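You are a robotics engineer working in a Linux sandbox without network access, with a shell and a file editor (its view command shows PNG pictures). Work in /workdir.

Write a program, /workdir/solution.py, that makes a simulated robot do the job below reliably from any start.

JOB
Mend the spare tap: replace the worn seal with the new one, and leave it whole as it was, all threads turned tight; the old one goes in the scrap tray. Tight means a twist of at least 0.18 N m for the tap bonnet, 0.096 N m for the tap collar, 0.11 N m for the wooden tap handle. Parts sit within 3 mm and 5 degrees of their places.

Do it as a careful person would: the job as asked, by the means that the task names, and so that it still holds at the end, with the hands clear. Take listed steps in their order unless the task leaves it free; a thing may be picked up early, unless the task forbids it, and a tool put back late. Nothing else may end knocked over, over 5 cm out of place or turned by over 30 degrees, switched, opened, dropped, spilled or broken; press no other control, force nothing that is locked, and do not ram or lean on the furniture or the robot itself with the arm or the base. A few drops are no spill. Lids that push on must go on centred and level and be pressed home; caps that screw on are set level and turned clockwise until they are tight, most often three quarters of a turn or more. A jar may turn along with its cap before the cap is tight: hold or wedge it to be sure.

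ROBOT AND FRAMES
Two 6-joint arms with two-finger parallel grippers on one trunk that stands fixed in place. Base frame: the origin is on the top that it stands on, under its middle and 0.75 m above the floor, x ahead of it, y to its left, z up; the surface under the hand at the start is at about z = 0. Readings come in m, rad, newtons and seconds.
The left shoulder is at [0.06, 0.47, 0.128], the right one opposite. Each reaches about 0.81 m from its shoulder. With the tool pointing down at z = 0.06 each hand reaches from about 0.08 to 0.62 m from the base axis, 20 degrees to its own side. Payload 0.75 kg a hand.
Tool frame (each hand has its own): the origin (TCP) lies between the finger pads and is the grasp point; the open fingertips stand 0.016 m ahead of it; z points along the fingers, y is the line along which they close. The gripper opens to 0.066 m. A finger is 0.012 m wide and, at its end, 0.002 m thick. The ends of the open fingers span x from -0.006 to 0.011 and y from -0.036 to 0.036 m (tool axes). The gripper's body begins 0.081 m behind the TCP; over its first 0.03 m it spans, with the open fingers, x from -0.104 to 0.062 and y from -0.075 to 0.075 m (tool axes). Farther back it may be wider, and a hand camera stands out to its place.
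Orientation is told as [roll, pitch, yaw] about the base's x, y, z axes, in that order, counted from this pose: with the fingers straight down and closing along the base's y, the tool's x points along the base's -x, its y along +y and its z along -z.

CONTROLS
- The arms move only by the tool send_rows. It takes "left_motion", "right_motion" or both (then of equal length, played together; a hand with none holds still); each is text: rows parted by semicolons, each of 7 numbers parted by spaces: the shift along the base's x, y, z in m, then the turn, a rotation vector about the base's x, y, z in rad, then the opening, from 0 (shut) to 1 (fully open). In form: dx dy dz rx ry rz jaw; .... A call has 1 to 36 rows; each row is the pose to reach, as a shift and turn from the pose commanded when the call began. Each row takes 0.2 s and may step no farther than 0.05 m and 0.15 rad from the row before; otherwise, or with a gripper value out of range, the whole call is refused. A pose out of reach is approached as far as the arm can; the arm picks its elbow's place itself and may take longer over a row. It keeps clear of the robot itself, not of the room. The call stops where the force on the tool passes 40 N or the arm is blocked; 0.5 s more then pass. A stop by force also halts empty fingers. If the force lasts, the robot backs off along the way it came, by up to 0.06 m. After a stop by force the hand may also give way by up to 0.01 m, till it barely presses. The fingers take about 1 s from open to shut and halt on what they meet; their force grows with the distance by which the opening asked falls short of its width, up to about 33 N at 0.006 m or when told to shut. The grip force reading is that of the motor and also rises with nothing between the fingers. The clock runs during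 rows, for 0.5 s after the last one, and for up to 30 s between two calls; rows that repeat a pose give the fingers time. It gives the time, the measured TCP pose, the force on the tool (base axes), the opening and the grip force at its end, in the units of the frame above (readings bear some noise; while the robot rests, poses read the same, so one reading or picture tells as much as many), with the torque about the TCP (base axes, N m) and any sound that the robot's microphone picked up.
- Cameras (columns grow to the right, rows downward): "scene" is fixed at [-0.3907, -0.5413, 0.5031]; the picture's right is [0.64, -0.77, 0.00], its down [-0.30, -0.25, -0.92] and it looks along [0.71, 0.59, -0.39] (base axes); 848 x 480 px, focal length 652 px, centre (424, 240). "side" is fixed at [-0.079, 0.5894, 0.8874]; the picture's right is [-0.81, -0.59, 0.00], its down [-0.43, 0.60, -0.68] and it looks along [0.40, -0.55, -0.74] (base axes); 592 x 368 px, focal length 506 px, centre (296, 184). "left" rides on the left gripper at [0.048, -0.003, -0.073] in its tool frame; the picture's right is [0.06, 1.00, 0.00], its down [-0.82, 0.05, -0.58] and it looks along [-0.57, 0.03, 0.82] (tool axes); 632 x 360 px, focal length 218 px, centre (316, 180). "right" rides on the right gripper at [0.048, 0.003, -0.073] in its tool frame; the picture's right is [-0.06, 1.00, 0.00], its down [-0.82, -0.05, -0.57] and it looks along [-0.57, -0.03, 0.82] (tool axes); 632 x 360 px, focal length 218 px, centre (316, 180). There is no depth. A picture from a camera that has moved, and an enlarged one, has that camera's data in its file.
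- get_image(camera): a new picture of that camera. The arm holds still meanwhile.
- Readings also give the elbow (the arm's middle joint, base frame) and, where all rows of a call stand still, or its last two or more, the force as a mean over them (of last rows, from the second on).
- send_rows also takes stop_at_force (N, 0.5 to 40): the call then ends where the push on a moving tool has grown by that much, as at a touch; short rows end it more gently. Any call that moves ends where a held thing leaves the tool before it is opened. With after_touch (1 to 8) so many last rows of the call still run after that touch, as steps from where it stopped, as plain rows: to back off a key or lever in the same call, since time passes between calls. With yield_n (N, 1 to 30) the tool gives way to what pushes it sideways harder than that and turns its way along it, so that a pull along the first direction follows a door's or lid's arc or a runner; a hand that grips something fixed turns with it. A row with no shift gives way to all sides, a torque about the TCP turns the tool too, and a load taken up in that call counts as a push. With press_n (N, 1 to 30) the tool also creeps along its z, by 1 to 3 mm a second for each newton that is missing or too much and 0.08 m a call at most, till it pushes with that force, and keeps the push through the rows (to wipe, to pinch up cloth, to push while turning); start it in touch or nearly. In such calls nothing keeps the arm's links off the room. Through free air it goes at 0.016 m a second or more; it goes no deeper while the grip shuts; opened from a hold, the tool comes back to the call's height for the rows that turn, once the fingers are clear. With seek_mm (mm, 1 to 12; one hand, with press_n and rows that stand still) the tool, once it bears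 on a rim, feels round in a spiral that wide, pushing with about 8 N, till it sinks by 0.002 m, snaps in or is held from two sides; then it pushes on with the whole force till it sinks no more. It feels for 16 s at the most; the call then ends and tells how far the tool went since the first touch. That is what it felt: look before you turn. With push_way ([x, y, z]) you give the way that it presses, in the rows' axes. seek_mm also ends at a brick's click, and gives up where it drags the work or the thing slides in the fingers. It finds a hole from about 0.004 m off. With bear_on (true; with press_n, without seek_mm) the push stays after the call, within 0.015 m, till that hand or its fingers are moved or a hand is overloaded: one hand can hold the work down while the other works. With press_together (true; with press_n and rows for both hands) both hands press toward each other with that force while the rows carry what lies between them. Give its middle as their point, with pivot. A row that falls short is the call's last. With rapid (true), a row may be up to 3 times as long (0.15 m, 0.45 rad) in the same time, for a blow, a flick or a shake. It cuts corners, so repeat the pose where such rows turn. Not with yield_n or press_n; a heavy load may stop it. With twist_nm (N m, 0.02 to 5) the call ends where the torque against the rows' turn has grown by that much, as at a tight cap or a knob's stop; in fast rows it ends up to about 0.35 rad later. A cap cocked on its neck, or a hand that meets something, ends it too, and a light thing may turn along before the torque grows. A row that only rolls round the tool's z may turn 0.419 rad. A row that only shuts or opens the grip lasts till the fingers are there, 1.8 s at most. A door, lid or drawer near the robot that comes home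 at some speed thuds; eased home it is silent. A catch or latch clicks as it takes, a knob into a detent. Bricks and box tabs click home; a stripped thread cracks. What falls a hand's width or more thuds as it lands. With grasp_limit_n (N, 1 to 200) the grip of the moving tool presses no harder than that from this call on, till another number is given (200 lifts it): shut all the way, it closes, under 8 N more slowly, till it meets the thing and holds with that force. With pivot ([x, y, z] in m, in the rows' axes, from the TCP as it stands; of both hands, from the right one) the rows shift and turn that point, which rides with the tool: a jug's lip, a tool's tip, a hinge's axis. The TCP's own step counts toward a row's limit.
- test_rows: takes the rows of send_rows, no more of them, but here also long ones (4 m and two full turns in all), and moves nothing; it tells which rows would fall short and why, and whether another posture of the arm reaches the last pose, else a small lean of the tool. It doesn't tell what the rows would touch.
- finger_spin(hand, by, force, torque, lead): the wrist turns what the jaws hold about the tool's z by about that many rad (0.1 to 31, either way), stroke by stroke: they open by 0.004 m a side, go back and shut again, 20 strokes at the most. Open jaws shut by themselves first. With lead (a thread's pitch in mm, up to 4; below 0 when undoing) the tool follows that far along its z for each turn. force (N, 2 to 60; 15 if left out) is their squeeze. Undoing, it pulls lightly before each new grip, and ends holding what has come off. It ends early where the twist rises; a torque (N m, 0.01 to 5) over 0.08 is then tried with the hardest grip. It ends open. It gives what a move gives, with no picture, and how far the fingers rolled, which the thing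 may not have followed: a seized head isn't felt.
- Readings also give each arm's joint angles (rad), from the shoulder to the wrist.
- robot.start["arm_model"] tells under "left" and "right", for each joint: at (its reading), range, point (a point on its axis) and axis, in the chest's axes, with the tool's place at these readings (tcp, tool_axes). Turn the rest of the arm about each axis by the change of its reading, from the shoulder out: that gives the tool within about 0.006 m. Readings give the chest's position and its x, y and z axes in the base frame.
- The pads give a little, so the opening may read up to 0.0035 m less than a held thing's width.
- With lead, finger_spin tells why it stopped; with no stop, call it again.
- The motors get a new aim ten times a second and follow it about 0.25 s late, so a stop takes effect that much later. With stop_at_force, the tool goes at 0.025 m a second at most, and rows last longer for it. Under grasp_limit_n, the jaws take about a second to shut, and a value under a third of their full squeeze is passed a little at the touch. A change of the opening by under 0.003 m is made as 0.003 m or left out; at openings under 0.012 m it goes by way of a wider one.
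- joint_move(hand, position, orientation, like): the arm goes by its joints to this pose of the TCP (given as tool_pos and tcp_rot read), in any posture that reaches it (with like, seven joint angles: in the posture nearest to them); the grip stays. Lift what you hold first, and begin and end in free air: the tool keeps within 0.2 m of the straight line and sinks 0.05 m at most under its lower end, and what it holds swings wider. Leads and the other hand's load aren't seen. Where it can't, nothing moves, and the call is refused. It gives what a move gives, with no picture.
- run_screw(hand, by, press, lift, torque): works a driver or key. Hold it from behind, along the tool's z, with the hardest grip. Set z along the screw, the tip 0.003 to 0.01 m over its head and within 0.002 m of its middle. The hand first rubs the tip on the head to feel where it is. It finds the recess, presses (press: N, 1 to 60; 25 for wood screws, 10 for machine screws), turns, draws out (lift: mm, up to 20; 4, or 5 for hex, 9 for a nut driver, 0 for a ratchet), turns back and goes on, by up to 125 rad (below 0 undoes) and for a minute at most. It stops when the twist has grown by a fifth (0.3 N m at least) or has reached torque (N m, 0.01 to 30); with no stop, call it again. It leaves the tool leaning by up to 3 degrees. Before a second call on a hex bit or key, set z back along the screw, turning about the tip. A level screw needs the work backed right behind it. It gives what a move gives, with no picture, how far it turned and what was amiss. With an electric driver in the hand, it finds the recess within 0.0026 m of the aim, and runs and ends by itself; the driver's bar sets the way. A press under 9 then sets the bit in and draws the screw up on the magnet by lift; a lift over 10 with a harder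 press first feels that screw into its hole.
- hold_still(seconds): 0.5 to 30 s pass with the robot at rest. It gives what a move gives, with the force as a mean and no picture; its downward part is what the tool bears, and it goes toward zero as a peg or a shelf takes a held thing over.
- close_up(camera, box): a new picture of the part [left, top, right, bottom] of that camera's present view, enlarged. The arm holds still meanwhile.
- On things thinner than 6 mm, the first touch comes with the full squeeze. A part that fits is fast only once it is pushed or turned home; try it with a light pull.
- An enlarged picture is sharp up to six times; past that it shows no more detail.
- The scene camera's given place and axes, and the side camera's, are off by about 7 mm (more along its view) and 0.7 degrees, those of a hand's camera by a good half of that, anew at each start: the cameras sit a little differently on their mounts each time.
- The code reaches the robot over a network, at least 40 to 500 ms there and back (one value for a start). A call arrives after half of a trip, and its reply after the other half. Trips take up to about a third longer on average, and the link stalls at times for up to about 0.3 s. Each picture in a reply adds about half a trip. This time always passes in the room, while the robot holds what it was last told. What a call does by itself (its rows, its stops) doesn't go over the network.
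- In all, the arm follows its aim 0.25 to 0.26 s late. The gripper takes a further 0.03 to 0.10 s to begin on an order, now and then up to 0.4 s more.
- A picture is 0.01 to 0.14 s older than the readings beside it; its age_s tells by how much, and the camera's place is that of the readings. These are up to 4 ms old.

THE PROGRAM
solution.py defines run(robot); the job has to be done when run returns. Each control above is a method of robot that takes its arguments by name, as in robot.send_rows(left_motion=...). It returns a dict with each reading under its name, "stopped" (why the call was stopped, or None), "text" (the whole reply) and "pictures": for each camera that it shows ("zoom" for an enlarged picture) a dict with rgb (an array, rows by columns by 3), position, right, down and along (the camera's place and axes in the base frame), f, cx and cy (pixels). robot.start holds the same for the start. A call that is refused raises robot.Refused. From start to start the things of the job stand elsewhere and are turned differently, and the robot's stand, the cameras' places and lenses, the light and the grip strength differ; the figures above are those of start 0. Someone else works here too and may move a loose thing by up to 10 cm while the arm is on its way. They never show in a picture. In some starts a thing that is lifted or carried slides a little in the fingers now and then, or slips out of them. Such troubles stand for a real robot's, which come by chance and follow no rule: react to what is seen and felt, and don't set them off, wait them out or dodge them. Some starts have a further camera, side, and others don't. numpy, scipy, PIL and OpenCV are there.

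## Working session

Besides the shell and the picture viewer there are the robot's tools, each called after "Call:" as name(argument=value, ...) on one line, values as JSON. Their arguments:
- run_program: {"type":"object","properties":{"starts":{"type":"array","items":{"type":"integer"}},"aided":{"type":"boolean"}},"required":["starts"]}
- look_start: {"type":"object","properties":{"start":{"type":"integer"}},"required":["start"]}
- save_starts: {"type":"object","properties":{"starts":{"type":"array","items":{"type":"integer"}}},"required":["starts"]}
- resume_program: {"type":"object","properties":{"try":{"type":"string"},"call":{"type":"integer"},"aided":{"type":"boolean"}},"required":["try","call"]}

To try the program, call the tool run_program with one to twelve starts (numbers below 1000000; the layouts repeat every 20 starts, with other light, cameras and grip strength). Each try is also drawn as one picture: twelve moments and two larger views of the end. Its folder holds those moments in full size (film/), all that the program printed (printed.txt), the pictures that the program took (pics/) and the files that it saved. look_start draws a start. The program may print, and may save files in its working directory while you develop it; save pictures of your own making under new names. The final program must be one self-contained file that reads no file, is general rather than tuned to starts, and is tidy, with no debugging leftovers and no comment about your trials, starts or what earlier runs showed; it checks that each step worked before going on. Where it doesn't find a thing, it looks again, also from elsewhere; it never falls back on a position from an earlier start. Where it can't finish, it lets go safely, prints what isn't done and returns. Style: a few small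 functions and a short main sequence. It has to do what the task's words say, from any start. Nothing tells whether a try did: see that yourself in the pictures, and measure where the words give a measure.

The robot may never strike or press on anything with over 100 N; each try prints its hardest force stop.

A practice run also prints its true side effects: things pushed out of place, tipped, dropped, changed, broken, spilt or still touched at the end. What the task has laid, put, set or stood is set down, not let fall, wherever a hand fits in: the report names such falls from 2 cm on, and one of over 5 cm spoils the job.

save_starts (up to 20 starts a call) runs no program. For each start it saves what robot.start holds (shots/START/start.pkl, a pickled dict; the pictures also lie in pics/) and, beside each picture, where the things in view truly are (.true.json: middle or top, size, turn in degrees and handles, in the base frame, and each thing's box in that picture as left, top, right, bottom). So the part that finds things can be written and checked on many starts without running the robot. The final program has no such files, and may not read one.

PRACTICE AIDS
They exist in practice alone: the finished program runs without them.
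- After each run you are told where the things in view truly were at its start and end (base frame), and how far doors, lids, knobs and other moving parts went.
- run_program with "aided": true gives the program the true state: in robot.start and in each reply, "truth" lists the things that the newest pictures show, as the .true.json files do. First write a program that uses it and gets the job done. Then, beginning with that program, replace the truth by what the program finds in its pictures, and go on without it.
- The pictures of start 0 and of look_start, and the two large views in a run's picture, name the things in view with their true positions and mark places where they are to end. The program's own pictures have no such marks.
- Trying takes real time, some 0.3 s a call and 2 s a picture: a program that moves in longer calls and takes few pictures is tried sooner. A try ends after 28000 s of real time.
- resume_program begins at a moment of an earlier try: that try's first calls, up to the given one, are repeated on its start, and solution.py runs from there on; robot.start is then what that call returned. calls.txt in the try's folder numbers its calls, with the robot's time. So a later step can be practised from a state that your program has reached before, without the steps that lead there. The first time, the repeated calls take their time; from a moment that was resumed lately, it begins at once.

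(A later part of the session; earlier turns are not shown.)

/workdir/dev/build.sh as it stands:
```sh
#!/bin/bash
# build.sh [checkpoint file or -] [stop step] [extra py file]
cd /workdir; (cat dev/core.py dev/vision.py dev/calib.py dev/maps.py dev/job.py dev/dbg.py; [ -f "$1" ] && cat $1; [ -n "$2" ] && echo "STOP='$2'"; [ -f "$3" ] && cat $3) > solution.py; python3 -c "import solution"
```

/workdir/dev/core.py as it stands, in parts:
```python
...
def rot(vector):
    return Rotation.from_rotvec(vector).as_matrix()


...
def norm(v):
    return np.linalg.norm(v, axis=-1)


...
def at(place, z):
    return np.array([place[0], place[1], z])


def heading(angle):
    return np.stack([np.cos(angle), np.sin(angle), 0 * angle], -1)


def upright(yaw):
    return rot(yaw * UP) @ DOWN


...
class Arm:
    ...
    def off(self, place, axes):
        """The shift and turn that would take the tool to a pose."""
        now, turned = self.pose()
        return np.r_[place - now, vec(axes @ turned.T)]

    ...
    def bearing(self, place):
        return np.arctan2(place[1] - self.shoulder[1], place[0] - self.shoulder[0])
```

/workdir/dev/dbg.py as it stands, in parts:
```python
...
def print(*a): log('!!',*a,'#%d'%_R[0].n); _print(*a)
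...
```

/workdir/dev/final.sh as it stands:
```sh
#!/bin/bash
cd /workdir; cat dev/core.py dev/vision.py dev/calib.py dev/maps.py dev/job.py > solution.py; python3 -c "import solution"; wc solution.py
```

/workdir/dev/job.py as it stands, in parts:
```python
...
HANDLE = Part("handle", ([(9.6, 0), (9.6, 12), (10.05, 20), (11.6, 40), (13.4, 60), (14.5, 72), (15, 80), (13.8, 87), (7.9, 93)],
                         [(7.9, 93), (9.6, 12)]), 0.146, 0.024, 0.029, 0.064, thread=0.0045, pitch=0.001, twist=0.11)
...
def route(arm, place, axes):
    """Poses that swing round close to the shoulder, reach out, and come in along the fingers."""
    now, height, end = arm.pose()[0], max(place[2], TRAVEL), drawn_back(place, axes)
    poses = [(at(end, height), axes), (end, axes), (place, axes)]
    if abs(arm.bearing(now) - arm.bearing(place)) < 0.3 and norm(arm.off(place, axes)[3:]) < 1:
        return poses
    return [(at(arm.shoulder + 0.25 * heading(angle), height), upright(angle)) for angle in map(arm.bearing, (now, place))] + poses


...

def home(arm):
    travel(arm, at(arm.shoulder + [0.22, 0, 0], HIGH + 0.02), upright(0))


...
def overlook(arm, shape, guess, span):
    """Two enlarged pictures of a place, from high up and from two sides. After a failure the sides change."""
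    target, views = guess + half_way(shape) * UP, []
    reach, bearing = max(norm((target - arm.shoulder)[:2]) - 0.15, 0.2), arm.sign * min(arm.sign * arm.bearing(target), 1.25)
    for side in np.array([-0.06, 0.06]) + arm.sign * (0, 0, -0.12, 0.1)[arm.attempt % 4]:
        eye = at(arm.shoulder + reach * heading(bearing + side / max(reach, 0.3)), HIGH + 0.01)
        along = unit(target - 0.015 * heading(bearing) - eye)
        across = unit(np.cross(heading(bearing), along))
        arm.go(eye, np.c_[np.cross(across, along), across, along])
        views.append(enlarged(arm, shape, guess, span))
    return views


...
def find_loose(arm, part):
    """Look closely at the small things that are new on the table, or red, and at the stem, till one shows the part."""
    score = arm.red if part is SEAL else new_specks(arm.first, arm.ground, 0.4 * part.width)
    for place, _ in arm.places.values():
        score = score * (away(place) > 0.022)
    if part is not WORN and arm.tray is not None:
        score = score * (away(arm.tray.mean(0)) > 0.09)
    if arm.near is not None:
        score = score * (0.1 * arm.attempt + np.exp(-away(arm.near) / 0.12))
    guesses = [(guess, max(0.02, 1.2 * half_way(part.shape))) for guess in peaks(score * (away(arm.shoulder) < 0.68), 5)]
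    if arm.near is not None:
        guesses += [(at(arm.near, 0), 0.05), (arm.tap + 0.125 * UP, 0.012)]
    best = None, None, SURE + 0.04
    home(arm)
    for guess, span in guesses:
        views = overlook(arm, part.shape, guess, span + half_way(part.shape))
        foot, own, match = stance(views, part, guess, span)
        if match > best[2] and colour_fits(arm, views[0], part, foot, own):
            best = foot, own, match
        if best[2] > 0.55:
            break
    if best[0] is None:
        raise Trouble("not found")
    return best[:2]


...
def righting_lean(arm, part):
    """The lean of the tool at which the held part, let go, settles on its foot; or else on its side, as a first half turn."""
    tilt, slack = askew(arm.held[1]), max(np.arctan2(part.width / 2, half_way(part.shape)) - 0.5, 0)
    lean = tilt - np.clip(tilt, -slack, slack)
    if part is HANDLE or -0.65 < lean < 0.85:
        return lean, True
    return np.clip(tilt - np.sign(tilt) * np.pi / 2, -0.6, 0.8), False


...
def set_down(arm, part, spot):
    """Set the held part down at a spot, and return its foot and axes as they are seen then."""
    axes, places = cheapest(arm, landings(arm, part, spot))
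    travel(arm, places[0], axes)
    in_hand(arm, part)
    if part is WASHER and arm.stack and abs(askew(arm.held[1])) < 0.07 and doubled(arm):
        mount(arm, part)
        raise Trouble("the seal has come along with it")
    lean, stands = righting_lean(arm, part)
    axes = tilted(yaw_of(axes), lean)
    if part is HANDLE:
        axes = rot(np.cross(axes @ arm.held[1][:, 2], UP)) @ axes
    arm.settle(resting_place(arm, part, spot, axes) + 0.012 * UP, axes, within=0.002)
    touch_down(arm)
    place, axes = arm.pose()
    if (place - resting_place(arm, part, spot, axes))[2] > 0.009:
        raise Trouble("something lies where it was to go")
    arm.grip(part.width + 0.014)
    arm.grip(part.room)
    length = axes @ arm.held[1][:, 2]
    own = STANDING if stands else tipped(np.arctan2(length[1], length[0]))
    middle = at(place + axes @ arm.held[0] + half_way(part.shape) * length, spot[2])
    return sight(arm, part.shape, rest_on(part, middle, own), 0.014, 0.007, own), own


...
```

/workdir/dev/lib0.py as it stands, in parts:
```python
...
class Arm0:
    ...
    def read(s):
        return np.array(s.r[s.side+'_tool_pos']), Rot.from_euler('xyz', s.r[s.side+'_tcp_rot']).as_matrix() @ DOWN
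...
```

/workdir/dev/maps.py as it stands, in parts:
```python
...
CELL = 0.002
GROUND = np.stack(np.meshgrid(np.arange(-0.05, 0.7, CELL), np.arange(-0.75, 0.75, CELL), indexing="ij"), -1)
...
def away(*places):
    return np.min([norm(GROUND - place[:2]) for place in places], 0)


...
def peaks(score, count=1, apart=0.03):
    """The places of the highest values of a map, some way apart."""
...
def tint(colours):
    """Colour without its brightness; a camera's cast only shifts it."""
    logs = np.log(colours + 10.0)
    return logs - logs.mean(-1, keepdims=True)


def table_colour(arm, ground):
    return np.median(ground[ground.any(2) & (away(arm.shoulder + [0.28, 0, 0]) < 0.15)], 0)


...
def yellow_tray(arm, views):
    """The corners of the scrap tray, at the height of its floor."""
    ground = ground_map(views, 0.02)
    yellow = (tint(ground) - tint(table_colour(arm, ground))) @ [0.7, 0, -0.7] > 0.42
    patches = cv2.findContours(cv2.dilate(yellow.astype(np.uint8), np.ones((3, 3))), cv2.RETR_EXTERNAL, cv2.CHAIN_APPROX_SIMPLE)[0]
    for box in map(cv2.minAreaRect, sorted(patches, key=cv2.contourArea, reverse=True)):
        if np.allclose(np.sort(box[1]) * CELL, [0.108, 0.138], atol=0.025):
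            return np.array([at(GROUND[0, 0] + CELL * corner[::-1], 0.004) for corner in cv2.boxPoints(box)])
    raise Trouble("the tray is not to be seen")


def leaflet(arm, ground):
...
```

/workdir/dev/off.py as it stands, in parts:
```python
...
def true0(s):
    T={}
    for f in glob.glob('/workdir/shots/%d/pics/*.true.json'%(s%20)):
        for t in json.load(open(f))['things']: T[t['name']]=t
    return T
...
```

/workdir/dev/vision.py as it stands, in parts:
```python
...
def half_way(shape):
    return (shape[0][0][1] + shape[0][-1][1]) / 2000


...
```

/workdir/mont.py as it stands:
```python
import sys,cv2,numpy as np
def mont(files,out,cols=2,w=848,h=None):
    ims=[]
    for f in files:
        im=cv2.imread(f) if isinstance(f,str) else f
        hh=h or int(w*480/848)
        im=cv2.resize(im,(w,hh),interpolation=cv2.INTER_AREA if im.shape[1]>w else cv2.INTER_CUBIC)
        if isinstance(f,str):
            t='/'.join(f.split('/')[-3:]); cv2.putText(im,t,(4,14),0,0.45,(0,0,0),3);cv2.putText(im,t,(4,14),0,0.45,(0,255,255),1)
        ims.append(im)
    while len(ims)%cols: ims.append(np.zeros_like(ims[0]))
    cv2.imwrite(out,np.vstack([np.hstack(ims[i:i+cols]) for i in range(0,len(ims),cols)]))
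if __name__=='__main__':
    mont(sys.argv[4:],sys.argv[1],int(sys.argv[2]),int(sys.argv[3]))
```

View /workdir/runs/040_start273/film.png

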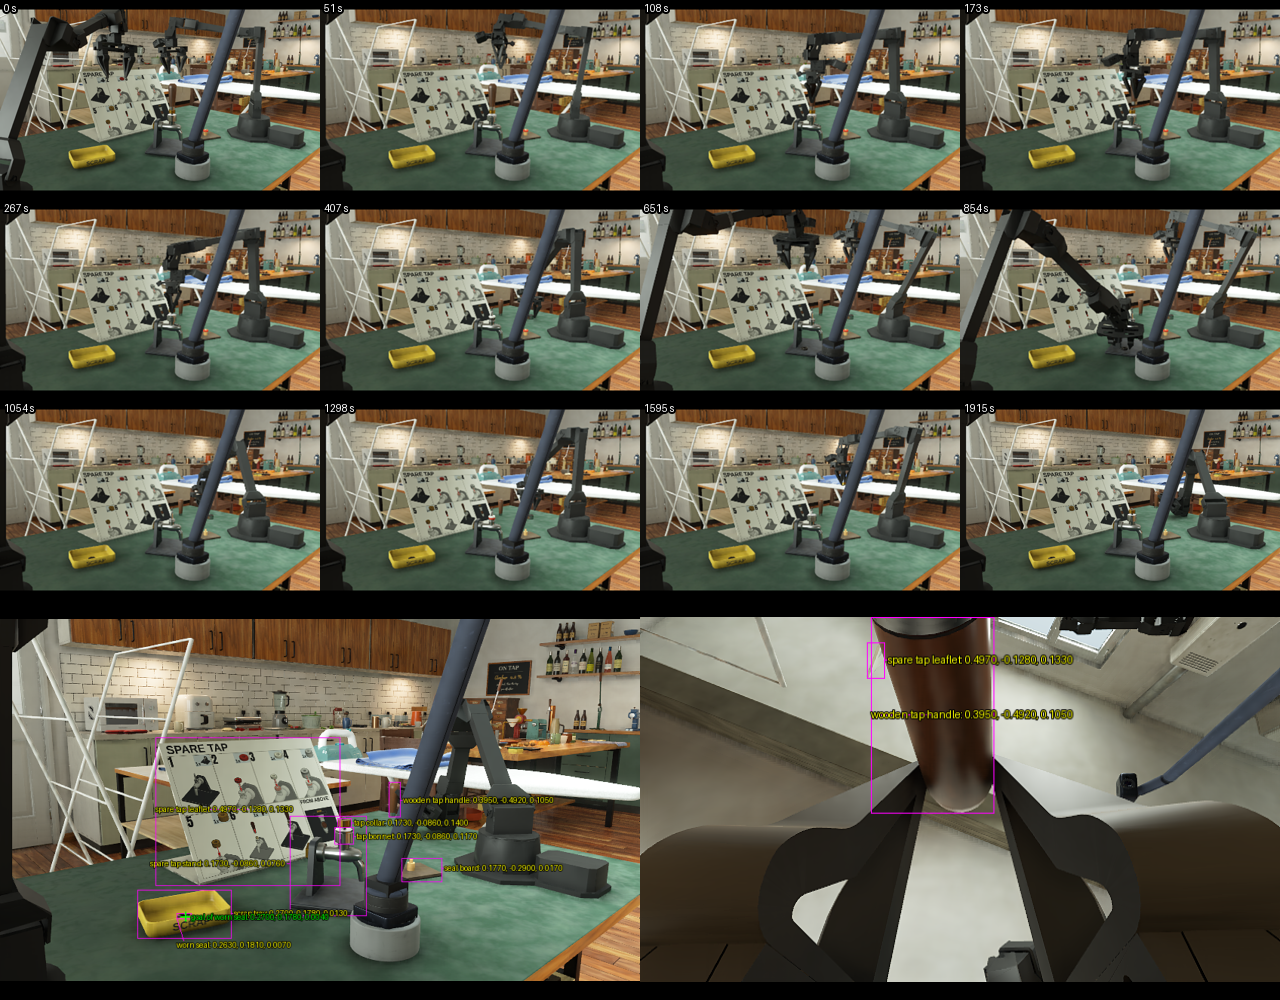

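```bash
cd /workdir; sed -n '100,122p' runs/040_start271/log.txt | cut -c1-200; echo; grep -n '!!' runs/040_start267/log.txt | cut -c1-160; grep -n 'heard' runs/040_start267/log.txt | cut -c1-220; cat /tmp/t8.py
```

```text
 . relax<clasp<unscrew #116 p [ 154.3 -150.3  191.5] t [-0.4 -0.8] gap 20.8 F [ 1.2  1.  -0.1] T 0.0 q6 2.47 
 . roll<unscrew<pick #117 p [ 148.6 -148.1  191. ] t [ 0.  -0.2] gap 20.8 F [-1.   0.   8.9] T -0.06 q6 -2.47 
 . comes_away<unscrew<pick #118 p [ 149.3 -150.8  202.2] t [-0.3 -1.1] gap 20.8 F [-0.2 -1.5 -2.5] T -0.01 q6 -2.48 
   picked stand [149, -143, 76] -93.0/0 handle [150, -145, 208] 164.0/1
 . roll<rise<cheapest #119 p [ 149.4 -150.6  202.7] t [-0.2 -1.1] gap 20.8 F [-0.6 -0.1 -1.8] T -0.01 q6 -0.01 
 . follow<travel<set_down #121 p [ 128.6 -224.9  209.7] t [0.2 0.6] gap 20.8 F [0.9 2.9 1.1] T 0.01 q6 0.03 
 . follow<travel<set_down #122 p [ 297.7 -477.5  205. ] t [-0.4  0.2] gap 20.8 F [-2.1 -0.4 -1.6] T -0.01 q6 -0.01 
 . follow<travel<set_down #123 p [ 503.7 -470.7  201.8] t [ 0.8 -0.1] gap 20.8 F [-3.9  0.8 -2.3] T 0.0 q6 0.04 
!! FAULT ['any', np.float64(-0.00959019426647522)] to tap 0.479 z 0.105
 . follow<travel<set_down #126 p [ 511.9 -469.8   20. ] t [3.5 0.4] gap 18.0 F [ 0.6 -0.2  4.9] T 0.01 q6 -0.01 stopped in row 5 (right hand): the force on the tool passed its limit 
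!! handle: the force on the tool passed its limit at 48 N (the readings are from after the stop) #126
 . follow<rise<cheapest #127 p [ 513.1 -471.   192.6] t [2.1 0.3] gap 18.0 F [ 0.2  0.8 -1.8] T -0.02 q6 0.01 
 . follow<travel<set_down #129 p [ 505.6 -471.3  204.8] t [ 0.8 -0.1] gap 18.0 F [ 1.   0.3 -2.5] T -0.02 q6 0.04 
 . follow<travel<set_down #130 p [ 503.2 -470.5   98.7] t [ 2.4 -0.1] gap 18.0 F [0.  0.8 1.6] T 0.0 q6 0.02 
 . follow<travel<set_down #131 p [ 502.4 -469.6   77.3] t [ 0.1 -0. ] gap 18.0 F [-2.2  0.5 -0.2] T 0.0 q6 0.02 
    fit v018 in_hand [ 499.7 -470.5   38.8] d [ 1.6 -1.1  1.6] s 0.33 tool [ 2.9 -0.8 38.1] [2.9 3. ]
 . settle<set_down<park #133 p [ 501.7 -469.5   56.7] t [2.4 2.6] gap 18.0 F [2.2 0.1 0.1] T 0.01 q6 -0.02 
 . settle<set_down<park #134 p [ 501.1 -470.7   51.5] t [2.8 2.8] gap 18.0 F [ 2.1  0.  -0.4] T 0.01 q6 -0.02 
 . settle<set_down<park #135 p [ 500.7 -471.9   50.9] t [3.  2.9] gap 18.0 F [2.6 0.  0.5] T 0.04 q6 -0.02 
 . touch_down<set_down<park #136 p [ 501.3 -472.3   30.1] t [3.3 2.9] gap 18.0 F [ 0.1 -0.5  0.3] T 0.01 q6 -0.04 
 . touch_down<set_down<park #137 p [ 499.7 -472.2   20.3] t [3.1 3. ] gap 18.0 F [-1.3 -0.5 -0.9] T -0.02 q6 -0.04 stopped in row 8 (right hand): the force on the tool changed by as muc
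 . touch_down<set_down<park #138 p [ 500.1 -472.3   20.2] t [3.3 3. ] gap 18.0 F [1.  1.  1.1] T 0.0 q6 -0.04 stopped in row 3 (right hand): the force on the tool changed by as muc
 . grip<set_down<park #139 p [ 498.6 -472.2   20.4] t [2.8 3. ] gap 43.0 F [-0.2  0.5  0. ] T 0.01 q6 -0.04 

113:!! FAULT ['any', np.float64(-0.018949829443248054)] to tap 0.447 z 0.206
114:!! handle: the fingers are empty #130
257:!! FAULT ['any', np.float64(-0.01393460435583135)] to tap 0.200 z 0.206
258:!! collar: the fingers are empty #292
418:!! FAULT ['any', np.float64(-0.011318781777011903)] to tap 0.087 z 0.210
419:!! bonnet: the fingers are empty #469
542:!! FAULT ['any', np.float64(-0.025635292555901593)] to tap 0.574 z 0.205
543:!! washer: the fingers are empty #609
754:!! worn seal: something is in the way #779
761:!! worn seal: the fingers are empty #785
1023:!! FAULT ['near', 0.11337344374664943] to tap 0.094 z 0.205
1024:!! bonnet: the fingers are empty #1064
1190:!! collar: not seen where it should be #1243
1258:!! collar: the held thing left the tool #1325
exec(open('/workdir/dev/off.py').read())
class A: pass
rows=[];done=set()
for f in sorted(glob.glob('/workdir/runs/0[34][0-9]_*/map*_left.png'),key=lambda f:int(f.split('map')[-1].split('_')[0])):
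    d=f.split('/')[3]
    if d in done: continue
    done.add(d); s=int(d.split('start')[1]); arm=A(); arm.shoulder=np.array([.06,.47,.128]); g=cv2.imread(f)[...,::-1].copy(); tb=table_colour(arm,g)
    y=(tint(g)-tint(tb))@[.7,0,-.7]; c=np.array(true0(s)['tap scrap']['top']); ok=[]
    for lv_ in (.6,.5,.42,.35,.3,.25,.2,.15):
        P=cv2.findContours(cv2.dilate((y>lv_).astype(np.uint8),np.ones((3,3))),cv2.RETR_EXTERNAL,cv2.CHAIN_APPROX_SIMPLE)[0]; r='.'
        for box in map(cv2.minAreaRect,sorted(P,key=cv2.contourArea,reverse=True)):
            if np.allclose(np.sort(box[1])*CELL,[.108,.138],atol=.025):
                r='+' if norm(GROUND[0,0]+CELL*np.array(box[0][::-1])-c[:2])<.025 else 'X'; break
        ok.append(r)
    rows.append((np.median(y[away(c)<.05]),d,tb,''.join(ok)))
rows.sort(key=lambda r:r[0]); print(len(rows))
for r in rows:
    if r[3]!='+'*8 and (r[3][2]!='+' or 'X' in r[3] or r[0]<.5): print(round(r[0],2),*r[1:])
print(np.percentile([r[0] for r in rows],[0,5,50,100]),np.percentile([r[2][1] for r in rows],[0,5,50,95,100]))
```

```bash
cd /workdir; grep -n '!!' runs/040_start262/log.txt | cut -c1-160; grep -n '!!' runs/040_start264/log.txt | cut -c1-160; grep -n '   truth' runs/040_start264/log.txt | cut -c1-160
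```

```text
203:!! FAULT ['any', np.float64(-0.0023076540159175374)] to tap 0.370 z 0.206
204:!! collar: the fingers are empty #220
498:!! FAULT ['any', np.float64(-9.970542669567387e-05)] to tap 0.357 z 0.211
499:!! worn seal: the fingers are empty #546
1064:!! worn seal: the hand cannot get there #653
1090:!! worn seal: the tray is not to be seen #694
1133:!! worn seal: the tap is not to be seen #752
1160:!! worn seal: the tray is not to be seen #794
1187:!! worn seal: the tray is not to be seen #836
1214:!! worn seal: the tray is not to be seen #878
1241:!! worn seal: the tray is not to be seen #920
1267:!! worn seal: the tray is not to be seen #961
1293:!! worn seal: the tray is not to be seen #1002
1295:!! Not done: scrap the worn seal; mount the new seal; mount the washer; mount the bonnet; mount the collar; mount the handle #1002
199:!! FAULT ['near', 0.030292451218633033] to tap 0.030 z 0.207
200:!! collar: the fingers are empty #216
560:!! FAULT ['any', np.float64(-0.00463259621456142)] to tap 0.119 z 0.202
561:!! worn seal: the fingers are empty #536
672:!! worn seal: the hand cannot get there #590
783:!! worn seal: the hand cannot get there #644
818:!! worn seal: the hand cannot get there #694
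1005:!! worn seal: the hand cannot get there #752
1116:!! worn seal: the hand cannot get there #806
1151:!! worn seal: the hand cannot get there #856
1263:!! worn seal: the hand cannot get there #911
1298:!! worn seal: the hand cannot get there #961
1409:!! worn seal: the hand cannot get there #1015
1411:!! Not done: scrap the worn seal; mount the new seal; mount the washer; mount the bonnet; mount the collar; mount the handle #1015
130:   truth stand [166, -66, 76] -55.0/0 handle [491, -480, 47] -8.0/0
349:   truth stand [166, -66, 76] -55.0/0 collar [333, -507, 6] -61.0/0
439:   truth stand [166, -66, 76] -55.0/0 bonnet [332, -438, 11] 150.0/0
492:   truth stand [166, -66, 76] -55.0/0 washer [360, -578, 3] -150.0/0
1410:   truth stand [166, -66, 76] -55.0/0 new [95, -314, 27] -102.0/0 worn [166, -60, 184] -54.0/1
```

```bash
cd /workdir; cp dev/job.py dev/old/job_v9.py; cp dev/maps.py dev/old/maps_v9.py; python3 - <<'E'
import re
def sub(f,a,b):
    s=open(f).read(); assert s.count(a)==1,(f,a,s.count(a)); open(f,'w').write(s.replace(a,b))
sub('dev/maps.py','''    yellow = (tint(ground) - tint(table_colour(arm, ground))) @ [0.7, 0, -0.7] > 0.42
    patches = cv2.findContours(cv2.dilate(yellow.astype(np.uint8), np.ones((3, 3))), cv2.RETR_EXTERNAL, cv2.CHAIN_APPROX_SIMPLE)[0]
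    for box in map(cv2.minAreaRect, sorted(patches, key=cv2.contourArea, reverse=True)):
        if np.allclose(np.sort(box[1]) * CELL, [0.108, 0.138], atol=0.025):
            return np.array([at(GROUND[0, 0] + CELL * corner[::-1], 0.004) for corner in cv2.boxPoints(box)])
''','''    yellow = (tint(ground) - tint(table_colour(arm, ground))) @ [0.7, 0, -0.7]
    for least in (0.27, 0.2, 0.42):
        mask = cv2.dilate((yellow > least).astype(np.uint8), np.ones((3, 3)))
        patches = cv2.findContours(mask, cv2.RETR_EXTERNAL, cv2.CHAIN_APPROX_SIMPLE)[0]
        for box in map(cv2.minAreaRect, sorted(patches, key=cv2.contourArea, reverse=True)):
            if np.allclose(np.sort(box[1]) * CELL, [0.108, 0.138], atol=0.025):
                return np.array([at(GROUND[0, 0] + CELL * corner[::-1], 0.004) for corner in cv2.boxPoints(box)])
''')
J='dev/job.py'
sub(J,'''    if abs(arm.bearing(now) - arm.bearing(place)) < 0.3 and norm(arm.off(place, axes)[3:]) < 1:
        return poses
    return [(at(arm.shoulder + 0.25 * heading(angle), height), upright(angle)) for angle in map(arm.bearing, (now, place))] + poses
''','''    first, last = arm.bearing(now), arm.bearing(place)
    if abs(last - first) < 0.3 and norm(arm.off(place, axes)[3:]) < 1:
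        return poses
    swing = np.linspace(first, last, int(abs(last - first) / 1.6) + 2)
    return [(at(arm.shoulder + 0.25 * heading(angle), height), upright(angle)) for angle in swing] + poses
''')
sub(J,'''    reach, bearing = max(norm((target - arm.shoulder)[:2]) - 0.15, 0.2), arm.sign * min(arm.sign * arm.bearing(target), 1.25)
''','''    reach, bearing = max(norm((target - arm.shoulder)[:2]) - 0.15, 0.2), arm.sign * np.clip(arm.sign * arm.bearing(target), -1, 1.25)
''')
sub(J,'''    guesses = [(guess, max(0.02, 1.2 * half_way(part.shape))) for guess in peaks(score * (away(arm.shoulder) < 0.68), 5)]
''','''    score = score * (0.13 < away(arm.shoulder)) * (away(arm.shoulder) < 0.68)
    guesses = [(guess, max(0.02, 1.2 * half_way(part.shape))) for guess in peaks(score, 5)]
''')
sub(J,'''    home(arm)
    for guess, span in guesses:
        views = overlook''','''    for guess, span in guesses:
        home(arm)
        views = overlook''')
sub(J,'''    lean = tilt - np.clip(tilt, -slack, slack)
    if part is HANDLE or -0.65 < lean < 0.85:
        return lean, True
''','''    lean, (least, most) = tilt - np.clip(tilt, -slack, slack), (-1.1, 1.68) if part is HANDLE else (-0.65, 0.85)
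    if least < lean < most:
        return lean, True
''')
sub(J,'''    if part is HANDLE:
        axes = rot(np.cross(''','''    if part is HANDLE and stands:
        axes = rot(np.cross(''')
E
python3 - <<'E'
exec(open('/workdir/dev/off.py').read())
# yellow_tray on the saved first left maps (height differs a little from the one used in the program)
class A: pass
done=set();bad=0;n=0;errs=[]
for f in sorted(glob.glob('/workdir/runs/0[34][0-9]_*/map*_left.png'),key=lambda f:int(f.split('map')[-1].split('_')[0])):
    d=f.split('/')[3]; first=d not in done; done.add(d)
    s=int(d.split('start')[1]); arm=A(); arm.shoulder=np.array([.06,.47,.128]); g=cv2.imread(f)[...,::-1].copy()
    ground_map=lambda views,z:g
    c=np.array(true0(s)['tap scrap']['top']); n+=1
    try: e=norm(yellow_tray(arm,None).mean(0)[:2]-c[:2])
    except Trouble: e=9
    errs.append(e)
    if e>.02: print(f.split('runs/')[1],first,round(e,3))
print(n,np.percentile(errs,[50,90]))
E
```

```text
040_start263/map499_left.png True 0.02
039_start243/map559_left.png True 0.021
040_start263/map584_left.png False 0.02
040_start263/map678_left.png False 0.02
040_start262/map694_left.png False 9
040_start262/map794_left.png False 9
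032_start123/map804_left.png True 0.02
040_start262/map836_left.png False 9
040_start262/map878_left.png False 9
040_start262/map920_left.png False 9
040_start262/map961_left.png False 9
040_start262/map1002_left.png False 9
033_start142/map1052_left.png False 0.021
136 [0.0117 0.019 ]
```

```bash
cd /workdir; dev/build.sh runs/040_start273/cp_10r_mount_handle_call1343.txt; wc solution.py
```

```text
  1380   8622 324576 solution.py
```

Call:
resume_program(try="040_start273", call=1343, aided=true)

```text
start 273: the program ran to its end; ended at 2402 s after 500 calls; force stops 0; side effects: none; picture: runs/041_start273/film.png
truly, at the start (base frame, m): spare tap stand middle [0.173, -0.086, 0.076], turned -58.0 degrees; new seal middle [0.177, -0.29, 0.027], turned -108.0 degrees; tap bonnet middle [0.173, -0.086, 0.117], turned -58.0 degrees; tap collar middle [0.173, -0.086, 0.14], turned -58.0 degrees; wooden tap handle middle [0.173, -0.086, 0.193], turned -58.0 degrees; tap scrap top [0.27, 0.178, 0.004], turned -103.0 degrees; spare tap leaflet middle [0.497, -0.128, 0.133], turned -89.0 degrees; scrap tray middle [0.27, 0.178, 0.013], turned -103.0 degrees; seal board middle [0.177, -0.29, 0.017], turned -108.0 degrees
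truly, at the end (base frame, m): spare tap stand middle [0.173, -0.086, 0.076], turned -58.0 degrees; new seal middle [0.173, -0.086, 0.115], turned 9.0 degrees; tap bonnet middle [0.173, -0.086, 0.117], turned -3.0 degrees; tap collar middle [0.173, -0.086, 0.14], turned -12.0 degrees; wooden tap handle middle [0.173, -0.086, 0.193], turned -161.0 degrees; worn seal middle [0.263, 0.181, 0.007], turned -56.0 degrees; tap scrap top [0.27, 0.178, 0.004], turned -103.0 degrees; seal board middle [0.177, -0.29, 0.017], turned -108.0 degrees; scrap tray middle [0.27, 0.178, 0.013], turned -103.0 degrees
handle: resumed
handle: not seen where it should be
handle: something lies where it was to go
```

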